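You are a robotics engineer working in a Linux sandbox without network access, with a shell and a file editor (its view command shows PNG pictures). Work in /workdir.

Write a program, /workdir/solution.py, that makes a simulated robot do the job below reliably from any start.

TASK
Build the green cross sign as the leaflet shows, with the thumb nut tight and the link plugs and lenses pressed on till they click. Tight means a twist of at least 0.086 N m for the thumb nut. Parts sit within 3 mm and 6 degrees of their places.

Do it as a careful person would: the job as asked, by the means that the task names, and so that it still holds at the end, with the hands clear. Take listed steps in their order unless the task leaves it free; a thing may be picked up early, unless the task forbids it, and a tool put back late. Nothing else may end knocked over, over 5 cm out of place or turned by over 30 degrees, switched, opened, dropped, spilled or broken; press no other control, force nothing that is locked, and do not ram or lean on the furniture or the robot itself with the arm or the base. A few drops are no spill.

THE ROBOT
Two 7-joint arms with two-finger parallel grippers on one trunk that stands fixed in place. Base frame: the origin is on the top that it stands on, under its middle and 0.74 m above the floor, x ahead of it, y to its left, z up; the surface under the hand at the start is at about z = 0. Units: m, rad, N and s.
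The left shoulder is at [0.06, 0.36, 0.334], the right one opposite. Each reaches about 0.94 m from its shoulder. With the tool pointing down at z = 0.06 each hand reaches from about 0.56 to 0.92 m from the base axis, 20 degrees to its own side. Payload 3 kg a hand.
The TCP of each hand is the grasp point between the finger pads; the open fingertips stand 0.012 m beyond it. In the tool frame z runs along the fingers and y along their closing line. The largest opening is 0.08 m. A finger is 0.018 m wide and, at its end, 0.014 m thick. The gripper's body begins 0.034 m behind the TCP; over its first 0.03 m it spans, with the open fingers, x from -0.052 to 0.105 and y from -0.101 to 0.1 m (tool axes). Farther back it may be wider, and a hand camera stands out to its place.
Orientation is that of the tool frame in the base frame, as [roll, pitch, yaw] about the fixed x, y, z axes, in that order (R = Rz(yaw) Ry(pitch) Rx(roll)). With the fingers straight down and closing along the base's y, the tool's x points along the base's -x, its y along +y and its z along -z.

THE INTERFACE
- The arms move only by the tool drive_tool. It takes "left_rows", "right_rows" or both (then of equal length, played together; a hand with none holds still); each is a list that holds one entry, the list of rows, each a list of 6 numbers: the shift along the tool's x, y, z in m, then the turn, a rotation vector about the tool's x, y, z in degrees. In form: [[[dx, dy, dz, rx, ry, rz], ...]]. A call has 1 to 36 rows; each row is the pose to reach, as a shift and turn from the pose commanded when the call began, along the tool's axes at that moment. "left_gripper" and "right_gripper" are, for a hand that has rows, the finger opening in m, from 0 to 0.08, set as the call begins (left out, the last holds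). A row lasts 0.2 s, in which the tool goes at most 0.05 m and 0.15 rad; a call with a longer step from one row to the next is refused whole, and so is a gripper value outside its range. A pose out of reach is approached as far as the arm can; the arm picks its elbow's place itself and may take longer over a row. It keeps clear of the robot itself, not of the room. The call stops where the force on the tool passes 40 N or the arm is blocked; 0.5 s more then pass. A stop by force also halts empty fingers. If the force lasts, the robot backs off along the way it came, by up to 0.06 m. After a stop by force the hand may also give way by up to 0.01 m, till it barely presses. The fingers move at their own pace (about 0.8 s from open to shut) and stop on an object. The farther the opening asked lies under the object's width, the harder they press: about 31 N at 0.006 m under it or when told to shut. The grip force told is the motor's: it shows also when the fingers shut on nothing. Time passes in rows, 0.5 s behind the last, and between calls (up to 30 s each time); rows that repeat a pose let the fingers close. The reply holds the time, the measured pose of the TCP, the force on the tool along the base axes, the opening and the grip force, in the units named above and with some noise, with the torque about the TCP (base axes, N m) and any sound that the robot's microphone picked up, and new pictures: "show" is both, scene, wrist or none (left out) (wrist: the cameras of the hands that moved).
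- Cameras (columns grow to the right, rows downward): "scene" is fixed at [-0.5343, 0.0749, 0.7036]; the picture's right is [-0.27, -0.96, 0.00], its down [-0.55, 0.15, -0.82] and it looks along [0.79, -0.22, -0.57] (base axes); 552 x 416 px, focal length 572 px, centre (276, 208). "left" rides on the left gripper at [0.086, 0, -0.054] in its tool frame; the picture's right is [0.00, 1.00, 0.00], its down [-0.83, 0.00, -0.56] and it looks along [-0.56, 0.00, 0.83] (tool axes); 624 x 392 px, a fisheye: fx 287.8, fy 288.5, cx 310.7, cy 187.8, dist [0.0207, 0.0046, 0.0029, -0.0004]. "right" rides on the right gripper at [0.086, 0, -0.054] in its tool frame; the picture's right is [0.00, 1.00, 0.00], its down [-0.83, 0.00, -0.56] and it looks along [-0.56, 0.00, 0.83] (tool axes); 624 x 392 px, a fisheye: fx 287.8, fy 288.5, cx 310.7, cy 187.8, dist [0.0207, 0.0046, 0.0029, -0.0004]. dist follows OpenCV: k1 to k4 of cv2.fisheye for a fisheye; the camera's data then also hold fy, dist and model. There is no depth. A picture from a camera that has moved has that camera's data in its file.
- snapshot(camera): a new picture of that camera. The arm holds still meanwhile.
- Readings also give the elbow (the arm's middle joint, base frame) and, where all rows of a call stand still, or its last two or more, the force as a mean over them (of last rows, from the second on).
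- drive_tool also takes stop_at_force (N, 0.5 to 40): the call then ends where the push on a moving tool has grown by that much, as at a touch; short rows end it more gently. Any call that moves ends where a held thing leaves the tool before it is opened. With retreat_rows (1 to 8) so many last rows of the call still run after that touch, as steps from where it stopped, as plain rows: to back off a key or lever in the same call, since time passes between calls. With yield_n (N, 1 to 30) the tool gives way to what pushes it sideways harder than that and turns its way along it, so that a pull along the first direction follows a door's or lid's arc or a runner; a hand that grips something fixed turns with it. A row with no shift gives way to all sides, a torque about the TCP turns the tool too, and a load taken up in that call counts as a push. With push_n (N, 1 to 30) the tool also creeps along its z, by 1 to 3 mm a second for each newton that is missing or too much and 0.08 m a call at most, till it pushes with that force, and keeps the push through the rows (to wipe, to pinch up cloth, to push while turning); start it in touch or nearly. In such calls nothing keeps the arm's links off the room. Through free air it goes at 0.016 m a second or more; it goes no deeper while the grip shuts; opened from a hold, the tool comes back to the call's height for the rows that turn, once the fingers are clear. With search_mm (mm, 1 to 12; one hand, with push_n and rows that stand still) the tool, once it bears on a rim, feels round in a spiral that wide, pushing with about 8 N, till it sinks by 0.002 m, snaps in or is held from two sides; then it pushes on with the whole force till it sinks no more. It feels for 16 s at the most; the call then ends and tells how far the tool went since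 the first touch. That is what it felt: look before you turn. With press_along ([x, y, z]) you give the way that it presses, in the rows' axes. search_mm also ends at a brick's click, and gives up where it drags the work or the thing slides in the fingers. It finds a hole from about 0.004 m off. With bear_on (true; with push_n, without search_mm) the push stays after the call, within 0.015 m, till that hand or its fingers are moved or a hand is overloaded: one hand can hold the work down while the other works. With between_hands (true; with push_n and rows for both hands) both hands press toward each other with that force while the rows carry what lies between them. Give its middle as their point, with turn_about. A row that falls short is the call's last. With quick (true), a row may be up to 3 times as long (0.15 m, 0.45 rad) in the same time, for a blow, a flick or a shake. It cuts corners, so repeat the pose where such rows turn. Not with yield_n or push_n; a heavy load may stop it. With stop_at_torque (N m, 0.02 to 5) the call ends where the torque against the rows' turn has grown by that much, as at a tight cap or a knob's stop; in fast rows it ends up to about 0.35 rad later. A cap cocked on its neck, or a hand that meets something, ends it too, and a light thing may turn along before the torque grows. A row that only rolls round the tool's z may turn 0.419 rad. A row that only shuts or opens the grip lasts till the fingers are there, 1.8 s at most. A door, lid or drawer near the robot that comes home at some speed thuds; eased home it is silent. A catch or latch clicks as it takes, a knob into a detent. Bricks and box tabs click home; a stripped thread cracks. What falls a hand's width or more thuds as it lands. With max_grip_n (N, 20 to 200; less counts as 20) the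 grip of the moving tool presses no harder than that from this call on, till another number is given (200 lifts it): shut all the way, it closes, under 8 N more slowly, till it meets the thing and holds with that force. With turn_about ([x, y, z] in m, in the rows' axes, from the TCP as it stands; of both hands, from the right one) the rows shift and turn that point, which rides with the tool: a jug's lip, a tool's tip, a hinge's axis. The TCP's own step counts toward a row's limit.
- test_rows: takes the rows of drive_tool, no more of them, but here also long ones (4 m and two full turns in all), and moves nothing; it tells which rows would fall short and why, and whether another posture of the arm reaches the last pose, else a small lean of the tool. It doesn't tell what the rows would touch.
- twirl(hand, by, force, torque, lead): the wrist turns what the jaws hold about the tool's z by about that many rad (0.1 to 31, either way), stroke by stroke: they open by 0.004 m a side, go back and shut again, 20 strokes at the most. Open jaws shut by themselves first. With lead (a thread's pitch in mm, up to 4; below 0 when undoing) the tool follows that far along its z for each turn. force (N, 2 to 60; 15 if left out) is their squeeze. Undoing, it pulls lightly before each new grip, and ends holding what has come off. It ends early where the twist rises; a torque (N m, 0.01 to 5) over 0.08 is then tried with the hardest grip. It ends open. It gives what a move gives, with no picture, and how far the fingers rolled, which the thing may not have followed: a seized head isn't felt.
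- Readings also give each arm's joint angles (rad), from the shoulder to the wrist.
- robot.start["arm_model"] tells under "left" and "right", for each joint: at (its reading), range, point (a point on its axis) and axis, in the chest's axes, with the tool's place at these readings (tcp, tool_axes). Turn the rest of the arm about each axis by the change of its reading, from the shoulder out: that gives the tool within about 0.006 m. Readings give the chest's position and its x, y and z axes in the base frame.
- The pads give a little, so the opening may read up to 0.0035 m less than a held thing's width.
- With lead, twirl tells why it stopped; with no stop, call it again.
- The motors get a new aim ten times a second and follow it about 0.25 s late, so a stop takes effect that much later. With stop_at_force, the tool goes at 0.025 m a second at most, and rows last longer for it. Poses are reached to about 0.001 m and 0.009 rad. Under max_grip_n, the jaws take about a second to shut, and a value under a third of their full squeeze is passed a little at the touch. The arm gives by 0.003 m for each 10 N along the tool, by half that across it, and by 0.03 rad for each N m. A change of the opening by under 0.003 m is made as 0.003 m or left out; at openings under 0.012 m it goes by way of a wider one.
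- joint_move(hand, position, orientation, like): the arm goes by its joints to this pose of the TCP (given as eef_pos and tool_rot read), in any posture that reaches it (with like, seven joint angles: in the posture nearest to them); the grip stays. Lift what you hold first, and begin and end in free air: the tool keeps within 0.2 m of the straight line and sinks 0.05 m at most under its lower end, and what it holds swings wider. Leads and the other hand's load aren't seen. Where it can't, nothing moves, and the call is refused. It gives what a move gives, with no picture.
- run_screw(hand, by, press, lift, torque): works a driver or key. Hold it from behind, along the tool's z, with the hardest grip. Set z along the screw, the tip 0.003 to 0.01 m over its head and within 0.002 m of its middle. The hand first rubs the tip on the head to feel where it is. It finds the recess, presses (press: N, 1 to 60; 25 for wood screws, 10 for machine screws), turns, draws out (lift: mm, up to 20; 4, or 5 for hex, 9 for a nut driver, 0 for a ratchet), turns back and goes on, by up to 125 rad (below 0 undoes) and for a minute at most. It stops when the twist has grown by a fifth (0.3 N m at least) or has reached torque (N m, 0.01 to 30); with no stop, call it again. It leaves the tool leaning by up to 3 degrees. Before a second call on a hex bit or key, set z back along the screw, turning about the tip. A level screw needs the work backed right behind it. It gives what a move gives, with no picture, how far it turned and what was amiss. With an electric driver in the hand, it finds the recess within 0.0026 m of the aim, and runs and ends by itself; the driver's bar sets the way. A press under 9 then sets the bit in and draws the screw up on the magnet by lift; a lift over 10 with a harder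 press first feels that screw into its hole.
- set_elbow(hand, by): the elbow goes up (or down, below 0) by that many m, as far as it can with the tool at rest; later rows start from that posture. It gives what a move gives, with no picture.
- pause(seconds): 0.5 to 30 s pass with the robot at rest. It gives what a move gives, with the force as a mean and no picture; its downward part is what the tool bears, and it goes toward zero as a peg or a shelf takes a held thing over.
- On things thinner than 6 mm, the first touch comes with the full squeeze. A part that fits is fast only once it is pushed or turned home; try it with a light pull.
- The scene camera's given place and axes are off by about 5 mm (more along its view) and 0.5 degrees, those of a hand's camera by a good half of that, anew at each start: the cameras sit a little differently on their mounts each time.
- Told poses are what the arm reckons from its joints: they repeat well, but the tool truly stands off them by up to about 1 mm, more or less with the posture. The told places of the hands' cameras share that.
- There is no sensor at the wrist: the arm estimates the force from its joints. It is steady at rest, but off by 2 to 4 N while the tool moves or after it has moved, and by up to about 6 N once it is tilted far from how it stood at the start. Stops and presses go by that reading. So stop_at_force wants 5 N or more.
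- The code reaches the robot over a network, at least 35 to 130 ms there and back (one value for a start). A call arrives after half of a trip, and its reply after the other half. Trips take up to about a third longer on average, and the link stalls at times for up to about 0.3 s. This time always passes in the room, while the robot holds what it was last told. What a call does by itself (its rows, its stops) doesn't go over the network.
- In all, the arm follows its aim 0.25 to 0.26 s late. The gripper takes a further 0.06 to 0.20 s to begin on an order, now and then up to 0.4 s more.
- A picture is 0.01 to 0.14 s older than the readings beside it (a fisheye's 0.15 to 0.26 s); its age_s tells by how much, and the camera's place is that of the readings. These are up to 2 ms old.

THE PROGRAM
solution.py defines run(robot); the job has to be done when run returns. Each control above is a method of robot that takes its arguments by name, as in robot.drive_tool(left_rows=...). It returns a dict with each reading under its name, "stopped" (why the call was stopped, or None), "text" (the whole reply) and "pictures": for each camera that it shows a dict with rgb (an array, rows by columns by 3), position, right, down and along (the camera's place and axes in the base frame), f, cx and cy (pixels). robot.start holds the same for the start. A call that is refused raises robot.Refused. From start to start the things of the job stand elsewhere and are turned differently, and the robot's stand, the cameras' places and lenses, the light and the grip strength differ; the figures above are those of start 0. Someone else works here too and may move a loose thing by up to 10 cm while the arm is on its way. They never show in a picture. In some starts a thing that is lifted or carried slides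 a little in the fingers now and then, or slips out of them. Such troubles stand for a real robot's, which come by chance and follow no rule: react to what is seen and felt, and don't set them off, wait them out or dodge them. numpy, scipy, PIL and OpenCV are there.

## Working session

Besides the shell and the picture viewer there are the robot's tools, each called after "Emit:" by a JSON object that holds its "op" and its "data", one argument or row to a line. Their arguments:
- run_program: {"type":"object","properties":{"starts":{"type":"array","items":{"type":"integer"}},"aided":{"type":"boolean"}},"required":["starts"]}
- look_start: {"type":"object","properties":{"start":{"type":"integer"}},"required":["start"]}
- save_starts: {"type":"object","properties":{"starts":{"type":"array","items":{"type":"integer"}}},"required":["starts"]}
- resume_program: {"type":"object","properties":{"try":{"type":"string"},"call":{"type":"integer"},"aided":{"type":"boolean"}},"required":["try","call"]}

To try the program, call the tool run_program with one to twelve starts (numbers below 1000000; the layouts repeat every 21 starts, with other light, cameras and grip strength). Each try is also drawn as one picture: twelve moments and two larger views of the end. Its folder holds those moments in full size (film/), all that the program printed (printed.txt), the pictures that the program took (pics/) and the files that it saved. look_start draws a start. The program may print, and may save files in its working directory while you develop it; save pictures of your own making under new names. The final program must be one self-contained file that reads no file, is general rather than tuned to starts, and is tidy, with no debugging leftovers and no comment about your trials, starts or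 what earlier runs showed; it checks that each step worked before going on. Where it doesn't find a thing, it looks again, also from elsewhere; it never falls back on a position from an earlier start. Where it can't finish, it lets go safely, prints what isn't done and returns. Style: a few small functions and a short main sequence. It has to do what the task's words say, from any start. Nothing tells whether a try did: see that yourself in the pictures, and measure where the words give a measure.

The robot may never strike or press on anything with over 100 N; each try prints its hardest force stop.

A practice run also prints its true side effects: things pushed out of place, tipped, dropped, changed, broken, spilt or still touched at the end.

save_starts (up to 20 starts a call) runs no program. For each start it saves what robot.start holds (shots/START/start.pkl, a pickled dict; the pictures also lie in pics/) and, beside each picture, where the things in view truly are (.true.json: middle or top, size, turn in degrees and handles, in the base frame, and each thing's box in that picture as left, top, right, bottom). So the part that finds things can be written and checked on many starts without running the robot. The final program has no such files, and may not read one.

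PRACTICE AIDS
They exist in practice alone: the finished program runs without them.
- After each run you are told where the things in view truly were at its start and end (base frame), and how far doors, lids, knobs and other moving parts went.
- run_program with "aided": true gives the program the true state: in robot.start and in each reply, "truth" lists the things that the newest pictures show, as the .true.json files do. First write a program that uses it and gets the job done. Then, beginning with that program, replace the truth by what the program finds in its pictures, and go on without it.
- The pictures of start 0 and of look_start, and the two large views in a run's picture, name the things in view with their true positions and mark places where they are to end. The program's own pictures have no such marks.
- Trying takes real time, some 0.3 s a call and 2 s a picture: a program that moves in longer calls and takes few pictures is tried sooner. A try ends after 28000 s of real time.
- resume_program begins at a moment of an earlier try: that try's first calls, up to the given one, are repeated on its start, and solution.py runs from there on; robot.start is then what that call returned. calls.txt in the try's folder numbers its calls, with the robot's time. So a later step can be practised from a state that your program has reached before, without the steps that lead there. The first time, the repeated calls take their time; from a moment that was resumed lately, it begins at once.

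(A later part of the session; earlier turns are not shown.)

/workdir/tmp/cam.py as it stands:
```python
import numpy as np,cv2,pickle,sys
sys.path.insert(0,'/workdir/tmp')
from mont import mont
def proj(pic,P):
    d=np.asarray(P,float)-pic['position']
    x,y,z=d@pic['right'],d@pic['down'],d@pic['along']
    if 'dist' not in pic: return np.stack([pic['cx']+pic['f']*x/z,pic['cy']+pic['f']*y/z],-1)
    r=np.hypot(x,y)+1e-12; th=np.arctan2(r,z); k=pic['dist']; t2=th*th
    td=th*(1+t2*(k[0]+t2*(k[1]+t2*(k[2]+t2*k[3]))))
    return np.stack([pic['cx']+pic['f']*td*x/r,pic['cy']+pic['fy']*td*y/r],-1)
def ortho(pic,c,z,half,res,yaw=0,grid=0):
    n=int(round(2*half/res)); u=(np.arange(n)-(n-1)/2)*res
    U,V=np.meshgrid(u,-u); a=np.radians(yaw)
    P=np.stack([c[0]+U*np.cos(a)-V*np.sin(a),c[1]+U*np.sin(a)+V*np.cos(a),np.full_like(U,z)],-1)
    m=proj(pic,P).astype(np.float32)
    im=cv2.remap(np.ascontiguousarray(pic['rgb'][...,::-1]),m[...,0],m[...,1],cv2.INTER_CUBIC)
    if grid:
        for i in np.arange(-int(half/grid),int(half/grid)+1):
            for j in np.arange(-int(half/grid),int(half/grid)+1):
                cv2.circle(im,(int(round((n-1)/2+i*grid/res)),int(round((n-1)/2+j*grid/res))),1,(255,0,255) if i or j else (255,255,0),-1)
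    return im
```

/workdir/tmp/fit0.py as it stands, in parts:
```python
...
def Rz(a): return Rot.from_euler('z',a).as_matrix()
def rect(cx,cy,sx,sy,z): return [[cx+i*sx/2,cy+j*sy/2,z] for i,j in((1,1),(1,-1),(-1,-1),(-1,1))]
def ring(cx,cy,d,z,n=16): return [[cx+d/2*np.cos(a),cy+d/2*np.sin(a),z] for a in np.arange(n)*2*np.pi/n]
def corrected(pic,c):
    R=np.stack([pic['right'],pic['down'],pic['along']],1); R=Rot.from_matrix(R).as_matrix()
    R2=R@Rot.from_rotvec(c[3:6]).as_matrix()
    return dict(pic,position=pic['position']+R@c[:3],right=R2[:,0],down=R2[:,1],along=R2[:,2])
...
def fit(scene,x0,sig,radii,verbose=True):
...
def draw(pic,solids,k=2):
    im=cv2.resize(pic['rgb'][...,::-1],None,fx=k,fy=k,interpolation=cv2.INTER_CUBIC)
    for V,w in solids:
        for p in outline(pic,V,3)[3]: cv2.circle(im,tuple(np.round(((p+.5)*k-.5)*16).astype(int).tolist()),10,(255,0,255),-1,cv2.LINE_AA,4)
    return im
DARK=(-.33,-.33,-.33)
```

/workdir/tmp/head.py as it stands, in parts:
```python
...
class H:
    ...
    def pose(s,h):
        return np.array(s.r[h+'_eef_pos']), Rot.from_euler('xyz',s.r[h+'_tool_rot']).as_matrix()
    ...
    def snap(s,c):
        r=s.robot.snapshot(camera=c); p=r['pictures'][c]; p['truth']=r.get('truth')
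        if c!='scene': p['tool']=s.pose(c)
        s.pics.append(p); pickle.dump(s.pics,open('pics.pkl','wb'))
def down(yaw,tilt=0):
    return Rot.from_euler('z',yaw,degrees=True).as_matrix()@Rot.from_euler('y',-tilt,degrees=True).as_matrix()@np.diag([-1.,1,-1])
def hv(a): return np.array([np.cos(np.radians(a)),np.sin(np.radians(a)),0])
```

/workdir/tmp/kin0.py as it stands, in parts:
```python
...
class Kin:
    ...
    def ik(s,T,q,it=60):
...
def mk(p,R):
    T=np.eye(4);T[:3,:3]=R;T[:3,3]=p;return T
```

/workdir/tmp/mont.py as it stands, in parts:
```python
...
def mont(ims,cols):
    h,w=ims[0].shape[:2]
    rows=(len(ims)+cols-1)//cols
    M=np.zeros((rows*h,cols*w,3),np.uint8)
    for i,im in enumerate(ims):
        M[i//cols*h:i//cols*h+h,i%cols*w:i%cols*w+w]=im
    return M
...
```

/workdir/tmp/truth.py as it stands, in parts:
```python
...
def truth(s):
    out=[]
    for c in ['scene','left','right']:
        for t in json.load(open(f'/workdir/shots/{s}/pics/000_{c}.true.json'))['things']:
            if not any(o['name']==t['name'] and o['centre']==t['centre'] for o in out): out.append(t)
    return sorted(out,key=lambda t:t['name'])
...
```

```bash
cd /workdir; cat tmp/head.py tmp/kin0.py > solution.py; cat >> solution.py <<'E'
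def run(robot):
    h=H(robot); K={a:Kin(robot.start,a) for a in('left','right')}
    def jm(a,p,R,seed):
        q,ok=K[a].ik(mk(p,R),seed)
        r=robot.joint_move(hand=a,position=list(map(float,p)),orientation=Rot.from_matrix(R).as_euler('xyz').tolist(),like=q[0].tolist()); h.r.update(r)
    def pause(t=0.5): h.r.update(robot.pause(seconds=t))
    h.r.update(robot.drive_tool(left_rows=[[[0,0,-.03*i,0,0,0] for i in range(1,5)]]))
    jm('left',[0.35,0.45,0.4],down(0),[0,-.5,0,2.4,0,1,0])
    c=np.array([0.35,-0.18,0])
    for a,q1,a0 in (('right',.55,30),('left',1.08,-62)):
        for d,z in ((100,.14),(30,.09),(-40,.14),(-100,.09),(-170,.12)):
            hd=a0+(-d if a=='right' else d)
            jm(a,c+[0,0,z]+hv(hd)*.02,down(hd),[q1,.2,0,2.5,0,.5,np.radians(d)]); pause(); h.snap(a); h.pics[-1]['w']=h.r[a+'_width']; h.pics[-1]['hand']=a
        if abs(robot.start['left_eef_pos'][0]-0.5437)<1e-3:
            R=down(a0); p=c+[0,0,.065]; jm(a,p,R,[q1,.2,0,2.5,0,.5,0])
            def rep(s):
                m,Rm=h.pose(a); print(a,s,'err',np.round(R.T@(m-p)*1000,1),np.round(Rot.from_matrix(R.T@Rm).as_rotvec()*1000),h.r[a+'_ft_force'])
            rep('jm')
            for i in range(2): pause(1); rep('pause')
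            for d in [(0,0,0)]+[(.4,0,0)]*4+[(-.4,0,0)]*3+[(0,.4,0)]*3+[(0,0,-5),(0,0,2),(0,0,2),(0,0,2)]:
                d=np.array(d)/1000; p=p+R@d
                h.r.update(robot.drive_tool(**{a+'_rows':[[[*map(float,d),0,0,0]]*2]})); rep(d*1000)
        if a=='right': jm(a,[0.3,-0.6,0.35],down(-45),[-.7,-.3,0,2.5,0,1,0])
    jm('left',[0.2,-0.05,0.1],down(-170,20),[1.2,0,0,2.6,0,.5,-1.8]); pause(); h.snap('left')
    jm('left',[0.3,0.4,0.35],down(0),[0,-.5,0,2.4,0,1,0])
    jm('right',[0.1,-0.1,0.2],down(120,10),[1.4,-.3,0,2.9,0,.5,-.6]); pause(); h.snap('right')
E
```

```text
(no output)
```

Emit:
{"op": "run_program", "data": {
  "starts": [7,3,8],
  "aided": true
}}

```text
start 7: the program ran to its end; ended at 106 s after 76 calls; force stops 0; side effects: none; picture: runs/007_start7/film.png
truly, at the start (base frame, m): driver block middle [0.385, -0.397, 0.006], turned 40.0 degrees; light module middle [0.063, 0.144, 0.006], turned 122.0 degrees; light module middle [0.341, 0.208, 0.006], turned 107.0 degrees; light module middle [0.301, 0.139, 0.006], turned -179.0 degrees; light module middle [0.299, 0.017, 0.006], turned 37.0 degrees; thumb nut middle [0.258, -0.07, 0.007], turned -42.0 degrees; square lens middle [0.181, -0.242, 0.021], turned -24.0 degrees; link plug middle [0.188, -0.039, 0.006], turned 72.0 degrees; long lens middle [0.493, -0.314, 0.021], turned 19.0 degrees; link plug middle [0.148, -0.086, 0.006], turned 48.0 degrees; long lens middle [0.334, -0.518, 0.021], turned -47.0 degrees; link plug middle [0.426, -0.026, 0.006], turned -22.0 degrees; long lens middle [0.573, -0.241, 0.021], turned 49.0 degrees; link plug middle [0.473, -0.078, 0.006], turned 149.0 degrees; long lens middle [0.635, -0.293, 0.021], turned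 32.0 degrees; sign leaflet middle [0.551, 0.021, 0.133], turned -45.0 degrees
truly, at the end (base frame, m): driver block middle [0.385, -0.397, 0.006], turned 40.0 degrees; light module middle [0.063, 0.144, 0.006], turned 122.0 degrees; light module middle [0.341, 0.208, 0.006], turned 107.0 degrees; light module middle [0.301, 0.139, 0.006], turned -179.0 degrees; light module middle [0.299, 0.017, 0.006], turned 37.0 degrees; thumb nut middle [0.258, -0.07, 0.007], turned -42.0 degrees; square lens middle [0.181, -0.242, 0.021], turned -24.0 degrees; link plug middle [0.188, -0.039, 0.006], turned 72.0 degrees; link plug middle [0.148, -0.086, 0.006], turned 48.0 degrees; long lens middle [0.334, -0.518, 0.021], turned -47.0 degrees; link plug middle [0.426, -0.026, 0.006], turned -22.0 degrees; link plug middle [0.473, -0.078, 0.006], turned 149.0 degrees; plug block middle [0.174, 0.082, 0.006], turned -45.0 degrees
right jm err [-0.1 -0.3 -0.2] [4. 0. 4.] [-0.5, -0.8, 1.0]
right pause err [ 0.1 -0.3 -0.2] [4. 0. 2.] [-0.5, -0.7, 1.1]
right pause err [ 0.1 -0.3 -0.2] [4. 0. 2.] [-0.6, -0.9, 1.1]
right [0. 0. 0.] err [ 0.1 -0.3 -0.2] [4. 0. 2.] [-0.6, -0.8, 1.1]
right [0.4 0.  0. ] err [-0.3 -0.3 -0.2] [4. 0. 2.] [-0.6, -0.7, 1.1]
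right [0.4 0.  0. ] err [-0.3  0.2  0.1] [4. 0. 2.] [0.0, -0.7, -0.3]
right [0.4 0.  0. ] err [-0.3  0.1 -0.1] [4. 0. 2.] [0.4, -0.1, -0.5]
right [0.4 0.  0. ] err [-0.7  0.3  0. ] [4. 0. 2.] [0.3, -0.2, -0.3]
right [-0.4  0.   0. ] err [-0.3  0.3  0. ] [4. 0. 2.] [0.4, -0.5, -0.5]
right [-0.4  0.   0. ] err [0.1 0.3 0. ] [4. 0. 2.] [0.3, -0.3, -0.3]
right [-0.4  0.   0. ] err [0.1 0.2 0.2] [4. 0. 2.] [0.2, -0.6, -0.1]
right [0.  0.4 0. ] err [ 0.1 -0.2  0.1] [4. 0. 2.] [0.2, -0.8, 0.0]
right [0.  0.4 0. ] err [ 0.1 -0.6  0.1] [4. 0. 2.] [0.2, -0.6, 0.0]
right [0.  0.4 0. ] err [-0.   0.4  0. ] [4. 0. 2.] [0.6, -1.4, 0.7]
right [ 0.  0. -5.] err [0.1 0.2 0. ] [4. 0. 2.] [0.0, 1.1, -1.2]
right [0. 0. 2.] err [-0.3  0.4  0.2] [4. 0. 2.] [-0.1, -0.4, 1.1]
right [0. 0. 2.] err [-0.3  0.4 -0.1] [4. 0. 2.] [-0.2, -0.6, 1.2]
right [0. 0. 2.] err [-0.   0.4  0.1] [4. 0. 2.] [0.2, 0.2, 1.2]
left jm err [ 0.1  0.  -0.5] [-2.  4.  1.] [0.6, 0.4, -0.4]
left pause err [ 0.   0.1 -0.5] [-2.  4.  1.] [0.6, 0.3, -0.5]
left pause err [ 0.   0.1 -0.5] [-2.  4.  1.] [0.7, 0.2, -0.5]
left [0. 0. 0.] err [ 0.   0.1 -0.5] [-2.  4.  1.] [0.5, 0.3, -0.4]
left [0.4 0.  0. ] err [-0.4  0.1 -0.5] [-2.  4.  1.] [0.5, 0.1, -0.6]
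left [0.4 0.  0. ] err [-0.8  0.1 -0.5] [-2.  4.  1.] [0.6, 0.3, -0.4]
left [0.4 0.  0. ] err [-0.1 -0.1 -0.1] [-2.  4.  1.] [0.4, -0.4, -1.5]
left [0.4 0.  0. ] err [-0.5 -0.1 -0.1] [-2.  4.  1.] [0.4, -0.4, -1.5]
left [-0.4  0.   0. ] err [-0.1 -0.1 -0.1] [-2.  4.  1.] [0.4, -0.4, -1.6]
left [-0.4  0.   0. ] err [ 0.3 -0.1 -0.1] [-2.  4.  1.] [0.3, -0.4, -1.6]
left [-0.4  0.   0. ] err [ 0.7 -0.1 -0.1] [-2.  4.  1.] [0.2, -0.3, -1.4]
left [0.  0.4 0. ] err [ 0.2  0.2 -0.1] [-2.  4.  1.] [0.9, 0.2, -1.1]
left [0.  0.4 0. ] err [ 0.2 -0.2 -0.2] [-2.  4.  1.] [0.9, 0.3, -1.1]
left [0.  0.4 0. ] err [ 0.2 -0.6 -0.2] [-2.  4.  1.] [0.8, 0.1, -1.1]
left [ 0.  0. -5.] err [ 0.2  0.2 -0.4] [-2.  4.  3.] [1.0, 0.7, -0.5]
left [0. 0. 2.] err [ 0.1  0.1 -0.1] [-2.  3.  1.] [1.2, -0.8, -0.8]
left [0. 0. 2.] err [ 0.1  0.2 -0.2] [-2.  3.  1.] [1.7, -0.4, 0.5]
left [0. 0. 2.] err [0.  0.2 0.1] [-2.  3.  1.] [1.2, 0.5, 0.0]

start 3: the program ran to its end; ended at 59 s after 40 calls; force stops 0; side effects: none; picture: runs/007_start3/film.png
truly, at the start (base frame, m): driver block middle [0.228, -0.401, 0.006], turned 93.0 degrees; light module middle [0.203, -0.078, 0.006], turned -148.0 degrees; light module middle [0.256, -0.01, 0.006], turned -47.0 degrees; light module middle [0.236, 0.235, 0.006], turned -99.0 degrees; light module middle [0.318, 0.033, 0.006], turned 16.0 degrees; thumb nut middle [0.123, -0.1, 0.007], turned -19.0 degrees; square lens middle [0.401, -0.461, 0.021], turned -177.0 degrees; link plug middle [0.154, -0.189, 0.006], turned -135.0 degrees; long lens middle [0.468, -0.345, 0.021], turned 46.0 degrees; link plug middle [0.275, 0.081, 0.006], turned 111.0 degrees; long lens middle [0.578, -0.341, 0.021], turned 39.0 degrees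; link plug middle [0.085, 0.131, 0.006], turned 94.0 degrees; long lens middle [0.546, -0.234, 0.021], turned 48.0 degrees; link plug middle [0.355, 0.229, 0.006], turned 138.0 degrees; long lens middle [0.657, -0.269, 0.021], turned -147.0 degrees; sign leaflet middle [0.551, 0.021, 0.133], turned -45.0 degrees
truly, at the end (base frame, m): driver block middle [0.228, -0.401, 0.006], turned 93.0 degrees; light module middle [0.203, -0.078, 0.006], turned -148.0 degrees; light module middle [0.256, -0.01, 0.006], turned -47.0 degrees; light module middle [0.236, 0.235, 0.006], turned -99.0 degrees; light module middle [0.318, 0.033, 0.006], turned 16.0 degrees; thumb nut middle [0.123, -0.1, 0.007], turned -19.0 degrees; square lens middle [0.401, -0.461, 0.021], turned -177.0 degrees; link plug middle [0.154, -0.189, 0.006], turned -135.0 degrees; link plug middle [0.275, 0.081, 0.006], turned 111.0 degrees; link plug middle [0.085, 0.131, 0.006], turned 94.0 degrees; link plug middle [0.355, 0.229, 0.006], turned 138.0 degrees; plug block middle [0.174, 0.082, 0.006], turned -45.0 degrees

start 8: the program ran to its end; ended at 61 s after 40 calls; force stops 0; side effects: none; picture: runs/007_start8/film.png
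truly, at the start (base frame, m): driver block middle [0.084, -0.225, 0.006], turned -95.0 degrees; light module middle [0.173, -0.245, 0.006], turned 67.0 degrees; light module middle [0.208, 0.003, 0.006], turned -52.0 degrees; light module middle [0.275, 0.047, 0.006], turned 77.0 degrees; light module middle [0.268, 0.183, 0.006], turned 119.0 degrees; thumb nut middle [0.174, -0.031, 0.007], turned 157.0 degrees; square lens middle [0.282, -0.425, 0.021], turned 172.0 degrees; link plug middle [0.145, -0.152, 0.006], turned -159.0 degrees; long lens middle [0.495, -0.337, 0.021], turned 123.0 degrees; link plug middle [0.26, -0.055, 0.006], turned 26.0 degrees; long lens middle [0.378, -0.476, 0.021], turned -139.0 degrees; link plug middle [0.097, 0.125, 0.006], turned 94.0 degrees; long lens middle [0.57, -0.22, 0.021], turned 145.0 degrees; link plug middle [0.344, 0.027, 0.006], turned 57.0 degrees; long lens middle [0.615, -0.305, 0.021], turned 44.0 degrees; sign leaflet middle [0.561, 0.02, 0.133], turned -45.0 degrees
truly, at the end (base frame, m): driver block middle [0.084, -0.225, 0.006], turned -95.0 degrees; light module middle [0.173, -0.245, 0.006], turned 67.0 degrees; light module middle [0.208, 0.003, 0.006], turned -52.0 degrees; light module middle [0.275, 0.047, 0.006], turned 77.0 degrees; light module middle [0.268, 0.183, 0.006], turned 119.0 degrees; thumb nut middle [0.174, -0.031, 0.007], turned 157.0 degrees; square lens middle [0.282, -0.425, 0.021], turned 172.0 degrees; link plug middle [0.145, -0.152, 0.006], turned -159.0 degrees; link plug middle [0.26, -0.055, 0.006], turned 26.0 degrees; long lens middle [0.378, -0.476, 0.021], turned -139.0 degrees; link plug middle [0.097, 0.125, 0.006], turned 94.0 degrees; long lens middle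 [0.57, -0.22, 0.021], turned 145.0 degrees; link plug middle [0.344, 0.027, 0.006], turned 57.0 degrees; long lens middle [0.615, -0.305, 0.021], turned 44.0 degrees; plug block middle [0.174, 0.082, 0.006], turned -45.0 degrees
```

```bash
cd /workdir; ls -ld --time-style=full-iso runs/*/pics.pkl; cat runs/*7_start7/printed.txt
```

```text
-rw-r--r-- 1 agent agent  8032270 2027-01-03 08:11:30.053956980 +0000 runs/003_start0/pics.pkl
-rw-r--r-- 1 agent agent  8103854 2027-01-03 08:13:11.105961811 +0000 runs/004_start7/pics.pkl
-rw-r--r-- 1 agent agent 13953033 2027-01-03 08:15:44.217969130 +0000 runs/005_start7/pics.pkl
-rw-r--r-- 1 agent agent  8840787 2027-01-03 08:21:34.565985879 +0000 runs/007_start3/pics.pkl
-rw-r--r-- 1 agent agent  8840788 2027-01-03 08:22:10.201987583 +0000 runs/007_start7/pics.pkl
-rw-r--r-- 1 agent agent  8840787 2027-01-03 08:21:36.185985957 +0000 runs/007_start8/pics.pkl
right jm err [-0.1 -0.3 -0.2] [4. 0. 4.] [-0.5, -0.8, 1.0]
right pause err [ 0.1 -0.3 -0.2] [4. 0. 2.] [-0.5, -0.7, 1.1]
right pause err [ 0.1 -0.3 -0.2] [4. 0. 2.] [-0.6, -0.9, 1.1]
right [0. 0. 0.] err [ 0.1 -0.3 -0.2] [4. 0. 2.] [-0.6, -0.8, 1.1]
right [0.4 0.  0. ] err [-0.3 -0.3 -0.2] [4. 0. 2.] [-0.6, -0.7, 1.1]
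right [0.4 0.  0. ] err [-0.3  0.2  0.1] [4. 0. 2.] [0.0, -0.7, -0.3]
right [0.4 0.  0. ] err [-0.3  0.1 -0.1] [4. 0. 2.] [0.4, -0.1, -0.5]
right [0.4 0.  0. ] err [-0.7  0.3  0. ] [4. 0. 2.] [0.3, -0.2, -0.3]
right [-0.4  0.   0. ] err [-0.3  0.3  0. ] [4. 0. 2.] [0.4, -0.5, -0.5]
right [-0.4  0.   0. ] err [0.1 0.3 0. ] [4. 0. 2.] [0.3, -0.3, -0.3]
right [-0.4  0.   0. ] err [0.1 0.2 0.2] [4. 0. 2.] [0.2, -0.6, -0.1]
right [0.  0.4 0. ] err [ 0.1 -0.2  0.1] [4. 0. 2.] [0.2, -0.8, 0.0]
right [0.  0.4 0. ] err [ 0.1 -0.6  0.1] [4. 0. 2.] [0.2, -0.6, 0.0]
right [0.  0.4 0. ] err [-0.   0.4  0. ] [4. 0. 2.] [0.6, -1.4, 0.7]
right [ 0.  0. -5.] err [0.1 0.2 0. ] [4. 0. 2.] [0.0, 1.1, -1.2]
right [0. 0. 2.] err [-0.3  0.4  0.2] [4. 0. 2.] [-0.1, -0.4, 1.1]
right [0. 0. 2.] err [-0.3  0.4 -0.1] [4. 0. 2.] [-0.2, -0.6, 1.2]
right [0. 0. 2.] err [-0.   0.4  0.1] [4. 0. 2.] [0.2, 0.2, 1.2]
left jm err [ 0.1  0.  -0.5] [-2.  4.  1.] [0.6, 0.4, -0.4]
left pause err [ 0.   0.1 -0.5] [-2.  4.  1.] [0.6, 0.3, -0.5]
left pause err [ 0.   0.1 -0.5] [-2.  4.  1.] [0.7, 0.2, -0.5]
left [0. 0. 0.] err [ 0.   0.1 -0.5] [-2.  4.  1.] [0.5, 0.3, -0.4]
left [0.4 0.  0. ] err [-0.4  0.1 -0.5] [-2.  4.  1.] [0.5, 0.1, -0.6]
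left [0.4 0.  0. ] err [-0.8  0.1 -0.5] [-2.  4.  1.] [0.6, 0.3, -0.4]
left [0.4 0.  0. ] err [-0.1 -0.1 -0.1] [-2.  4.  1.] [0.4, -0.4, -1.5]
left [0.4 0.  0. ] err [-0.5 -0.1 -0.1] [-2.  4.  1.] [0.4, -0.4, -1.5]
left [-0.4  0.   0. ] err [-0.1 -0.1 -0.1] [-2.  4.  1.] [0.4, -0.4, -1.6]
left [-0.4  0.   0. ] err [ 0.3 -0.1 -0.1] [-2.  4.  1.] [0.3, -0.4, -1.6]
left [-0.4  0.   0. ] err [ 0.7 -0.1 -0.1] [-2.  4.  1.] [0.2, -0.3, -1.4]
left [0.  0.4 0. ] err [ 0.2  0.2 -0.1] [-2.  4.  1.] [0.9, 0.2, -1.1]
left [0.  0.4 0. ] err [ 0.2 -0.2 -0.2] [-2.  4.  1.] [0.9, 0.3, -1.1]
left [0.  0.4 0. ] err [ 0.2 -0.6 -0.2] [-2.  4.  1.] [0.8, 0.1, -1.1]
left [ 0.  0. -5.] err [ 0.2  0.2 -0.4] [-2.  4.  3.] [1.0, 0.7, -0.5]
left [0. 0. 2.] err [ 0.1  0.1 -0.1] [-2.  3.  1.] [1.2, -0.8, -0.8]
left [0. 0. 2.] err [ 0.1  0.2 -0.2] [-2.  3.  1.] [1.7, -0.4, 0.5]
left [0. 0. 2.] err [0.  0.2 0.1] [-2.  3.  1.] [1.2, 0.5, 0.0]
```

```bash
cd /workdir; cat > tmp/v.py <<'E'
from fit0 import *
names='z0 z1 z2 ch w L c zs sx ds'.split()
g0=[0.016,0.0195,0.0213,0.0018,0.0466,0.0766,0.070,0.012,0.115,0.0078]
def find_base(pic):
    res=.003; im=ortho(pic,(0.35,-0.18),0.018,0.27,res).astype(np.float32)[::-1]
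    f=(im[...,2]-im[...,0])/(im[...,2]+im[...,0]+1); f=np.where(im.sum(2)>0,np.clip(f,0,.2)-.1,0).astype(np.float32); best=(-9,)
    u=np.arange(-45,46)*res; U,V=np.meshgrid(u,u)
    for a in np.radians(np.arange(0,90,2)):
        x,y=abs(U*np.cos(a)+V*np.sin(a)),abs(-U*np.sin(a)+V*np.cos(a))
        t=(np.where(np.minimum(x,y)<.031,-1,1)*(np.maximum(x,y)<.115)).astype(np.float32)
        _,m,_,l=cv2.minMaxLoc(cv2.matchTemplate(f,t,cv2.TM_CCORR))
        best=max(best,(m,0.35+(l[0]+45-89.5)*res,-0.18+(l[1]+45-89.5)*res,a))
    return list(best[1:])
out={}
for st in (7,3,8):
    P=pickle.load(open(f'runs/007_start{st}/pics.pkl','rb'))
    def scene(x):
        bx,by,yaw,z0,z1,z2,ch,w,L,c,zs,sx,ds=x[:13]
        def pad(cx,l): return np.array(rect(cx,0,l,w,z0)+rect(cx,0,l,w,z1)+rect(cx,0,l-2*ch,w-2*ch,z2))
        S=[pad(0,w)]+[pad(c,L)@Rz(k*np.pi/2).T for k in range(4)]+[np.array(ring(sx,sx,ds,zs))@Rz(k*np.pi/2).T for k in range(4)]
        S=[(V@Rz(yaw).T+[bx,by,0],DARK) for V in S]
        o=[]
        for i in range(10):
            p=corrected(P[i],x[13:19] if i<5 else x[19:25])
            if len(x)>25: p=corrected(p,x[25+6*i:31+6*i])
            o.append((p,S))
        return o
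    x,s=fit(scene,find_base(P[2])+g0+[0]*12,[1,1,1]+[1e-6]*10+[.003]*12,[12,10,10,6,4],False)
    x,s=fit(scene,x,[1,1,1]+[1e-3]*10+[.003]*12,[4,3,2],False)
    x,s=fit(scene,list(x)+[0]*60,[1,1,1]+[1e-3]*10+[.003]*12+[.0005,.0005,.0005,.002,.002,.002]*10,[3,2,2,2],False)
    print(st,x[:3].round(4),dict(zip(names,np.round(x[3:]*1000,2).tolist()))); e=np.round(x[13:]*1000,1).reshape(-1,6); print(e[:2],'view sd',e[2:].std(0).round(2))
    out[st]=([s[0] for s in scene(x)]+[corrected(P[10],x[19:25]),corrected(P[11],x[13:19])],x)
pickle.dump(out,open('tmp/cal.pkl','wb'))
# finger front plane (tool x = 9 mm)
ims=[]
for st in (7,3,8):
    P=pickle.load(open(f'runs/007_start{st}/pics.pkl','rb')); x=out[st][1]
    for i in (1,6):
        p=corrected(P[i],x[13:19] if i<5 else x[19:25]); t,R=p['tool']
        Y,Z=np.meshgrid(np.arange(.03,.075,.0002),np.arange(-.04,.02,.0002)); row=[]
        for sg in (1,-1):
            m=proj(p,np.stack([Y*0+.009,sg*Y,Z],-1)@R.T+t).astype(np.float32)
            im=cv2.remap(np.ascontiguousarray(p['rgb'][...,::-1]),m[...,0],m[...,1],cv2.INTER_CUBIC)
            im[::50,::5]=(255,0,255); im[::5,::50]=(255,0,255); ims.append(im)
cv2.imwrite('tmp/a.png',mont(ims,6))
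E
time python3 tmp/v.py
```

```text
7 [ 0.3578 -0.1727  0.7836] {'z0': 16.5, 'z1': 19.68, 'z2': 20.73, 'ch': 2.27, 'w': 46.72, 'L': 76.85, 'c': 70.36, 'zs': 11.76, 'sx': 114.67, 'ds': 8.39}
[[ 3.1  0.8  1.6 -3.6  5.4  0.9]
 [ 1.  -3.2  2.   2.5 -1.   1.9]] view sd [0.2  0.2  0.19 0.56 0.5  0.37]
3 [ 0.3575 -0.1728  0.7816] {'z0': 16.44, 'z1': 19.51, 'z2': 21.13, 'ch': 1.77, 'w': 46.6, 'L': 76.57, 'c': 70.07, 'zs': 11.65, 'sx': 114.23, 'ds': 8.32}
[[ 2.   3.   0.5  1.   2.   0.3]
 [-2.1 -2.6  5.3  5.8 -1.7 -1.9]] view sd [0.17 0.13 0.15 0.64 0.34 0.7 ]
8 [ 0.3582 -0.1723  0.785 ] {'z0': 16.36, 'z1': 19.45, 'z2': 21.22, 'ch': 1.78, 'w': 46.74, 'L': 76.77, 'c': 70.25, 'zs': 11.63, 'sx': 114.52, 'ds': 8.38}
[[ 2.7  0.2  2.9 -0.5  4.1 -3.9]
 [ 2.8 -2.9  3.  -6.7 -1.8  3.1]] view sd [0.28 0.21 0.27 0.5  0.74 0.54]
real	0m14.548s
user	0m15.258s
sys	0m0.378s
```

View /workdir/tmp/a.png

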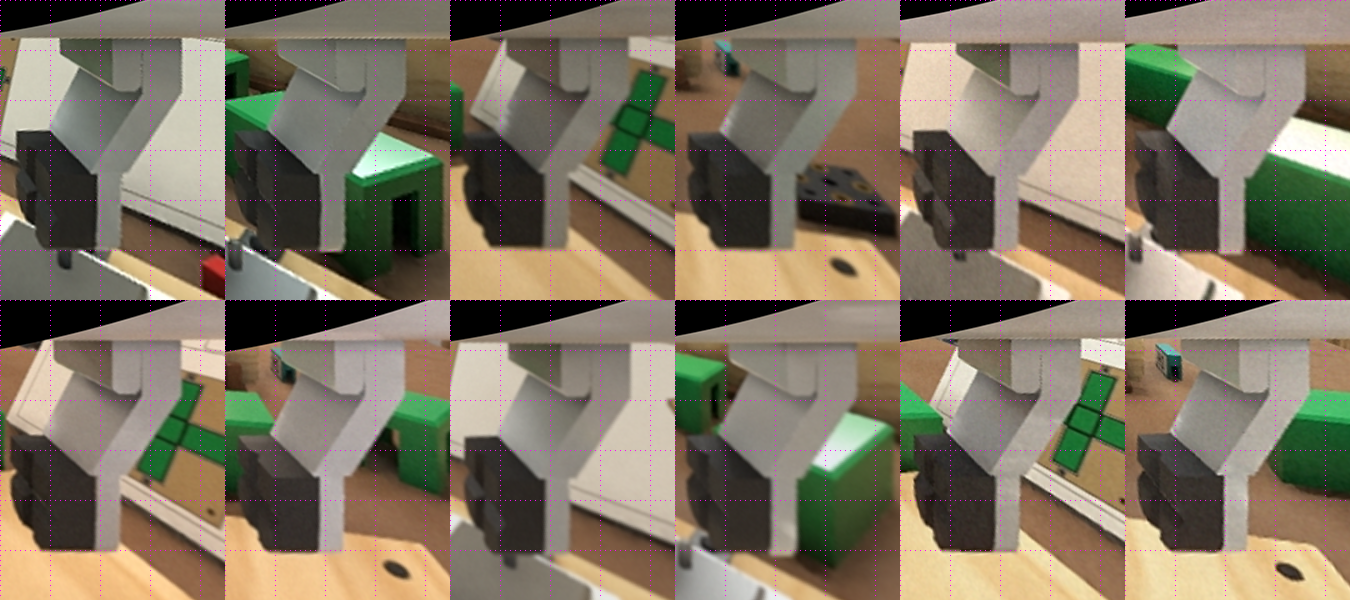

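```bash
cd /workdir; cat > tmp/v.py <<'E'
from fit0 import *
out=pickle.load(open('tmp/cal.pkl','rb')); pics=out[7][0]
P4=pickle.load(open('runs/004_start7/pics.pkl','rb'))
S=[ring(0,0,.09,0)+ring(0,0,.09,.045), rect(-.01,0,.15,.055,.085)+rect(-.01,0,.15,.055,.1), ring(0,0,.04,.1)+ring(-.17,0,.05,.7), ring(.06,-.36,.16,0)+ring(.06,-.36,.11,.14),ring(.06,.36,.16,0)+ring(.06,.36,.11,.14)]
S=[(np.array(s),0) for s in S]
def leaf(c,a): return [(np.array([[i*.21,y,z] for i in(1,-1) for y,z in((-.0965,0),(.04,.265))])@Rz(np.radians(a)).T+[*c,0],0),(np.array(rect(0,0,.42,.193,0))@Rz(np.radians(a)).T+[*c,0],0)]
S+=leaf((.551,.021),-45)
ims=[draw(p,S,1.3)[::-1,::-1] for p in (pics[10],pics[11],corrected(P4[9],out[7][1][13:19]),pics[3])]
cv2.imwrite('tmp/a.png',mont(ims,2))
from truth import truth
print([t for s in (18,5,2,16,19) for t in truth(s) if t['name'] in('side panel','label clip')])
E
python3 tmp/v.py
```

```text
[{'name': 'side panel', 'centre': [0.336, -0.626, 0.046], 'size': [0.23, 0.011, 0.074], 'yaw': -180.0, 'tilt': 0, 'foot_top_z': [0.009, 0.084], 'box': [350, 98, 408, 150]}, {'name': 'side panel', 'centre': [0.61, -0.418, 0.046], 'size': [0.23, 0.011, 0.074], 'yaw': -135.0, 'tilt': 0, 'foot_top_z': [0.009, 0.084], 'box': [300, 123, 373, 167]}, {'name': 'label clip', 'centre': [0.543, -0.567, 0.014], 'size': [0.05, 0.014, 0.027], 'yaw': -45.0, 'tilt': 0, 'foot_top_z': [0.0, 0.027]}, {'name': 'label clip', 'centre': [0.543, -0.567, 0.014], 'size': [0.05, 0.014, 0.027], 'yaw': -45.0, 'tilt': 0, 'foot_top_z': [0.0, 0.027]}, {'name': 'label clip', 'centre': [0.543, -0.567, 0.014], 'size': [0.05, 0.014, 0.027], 'yaw': -45.0, 'tilt': 0, 'foot_top_z': [0.0, 0.027], 'box': [390, 135, 401, 154]}]
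```

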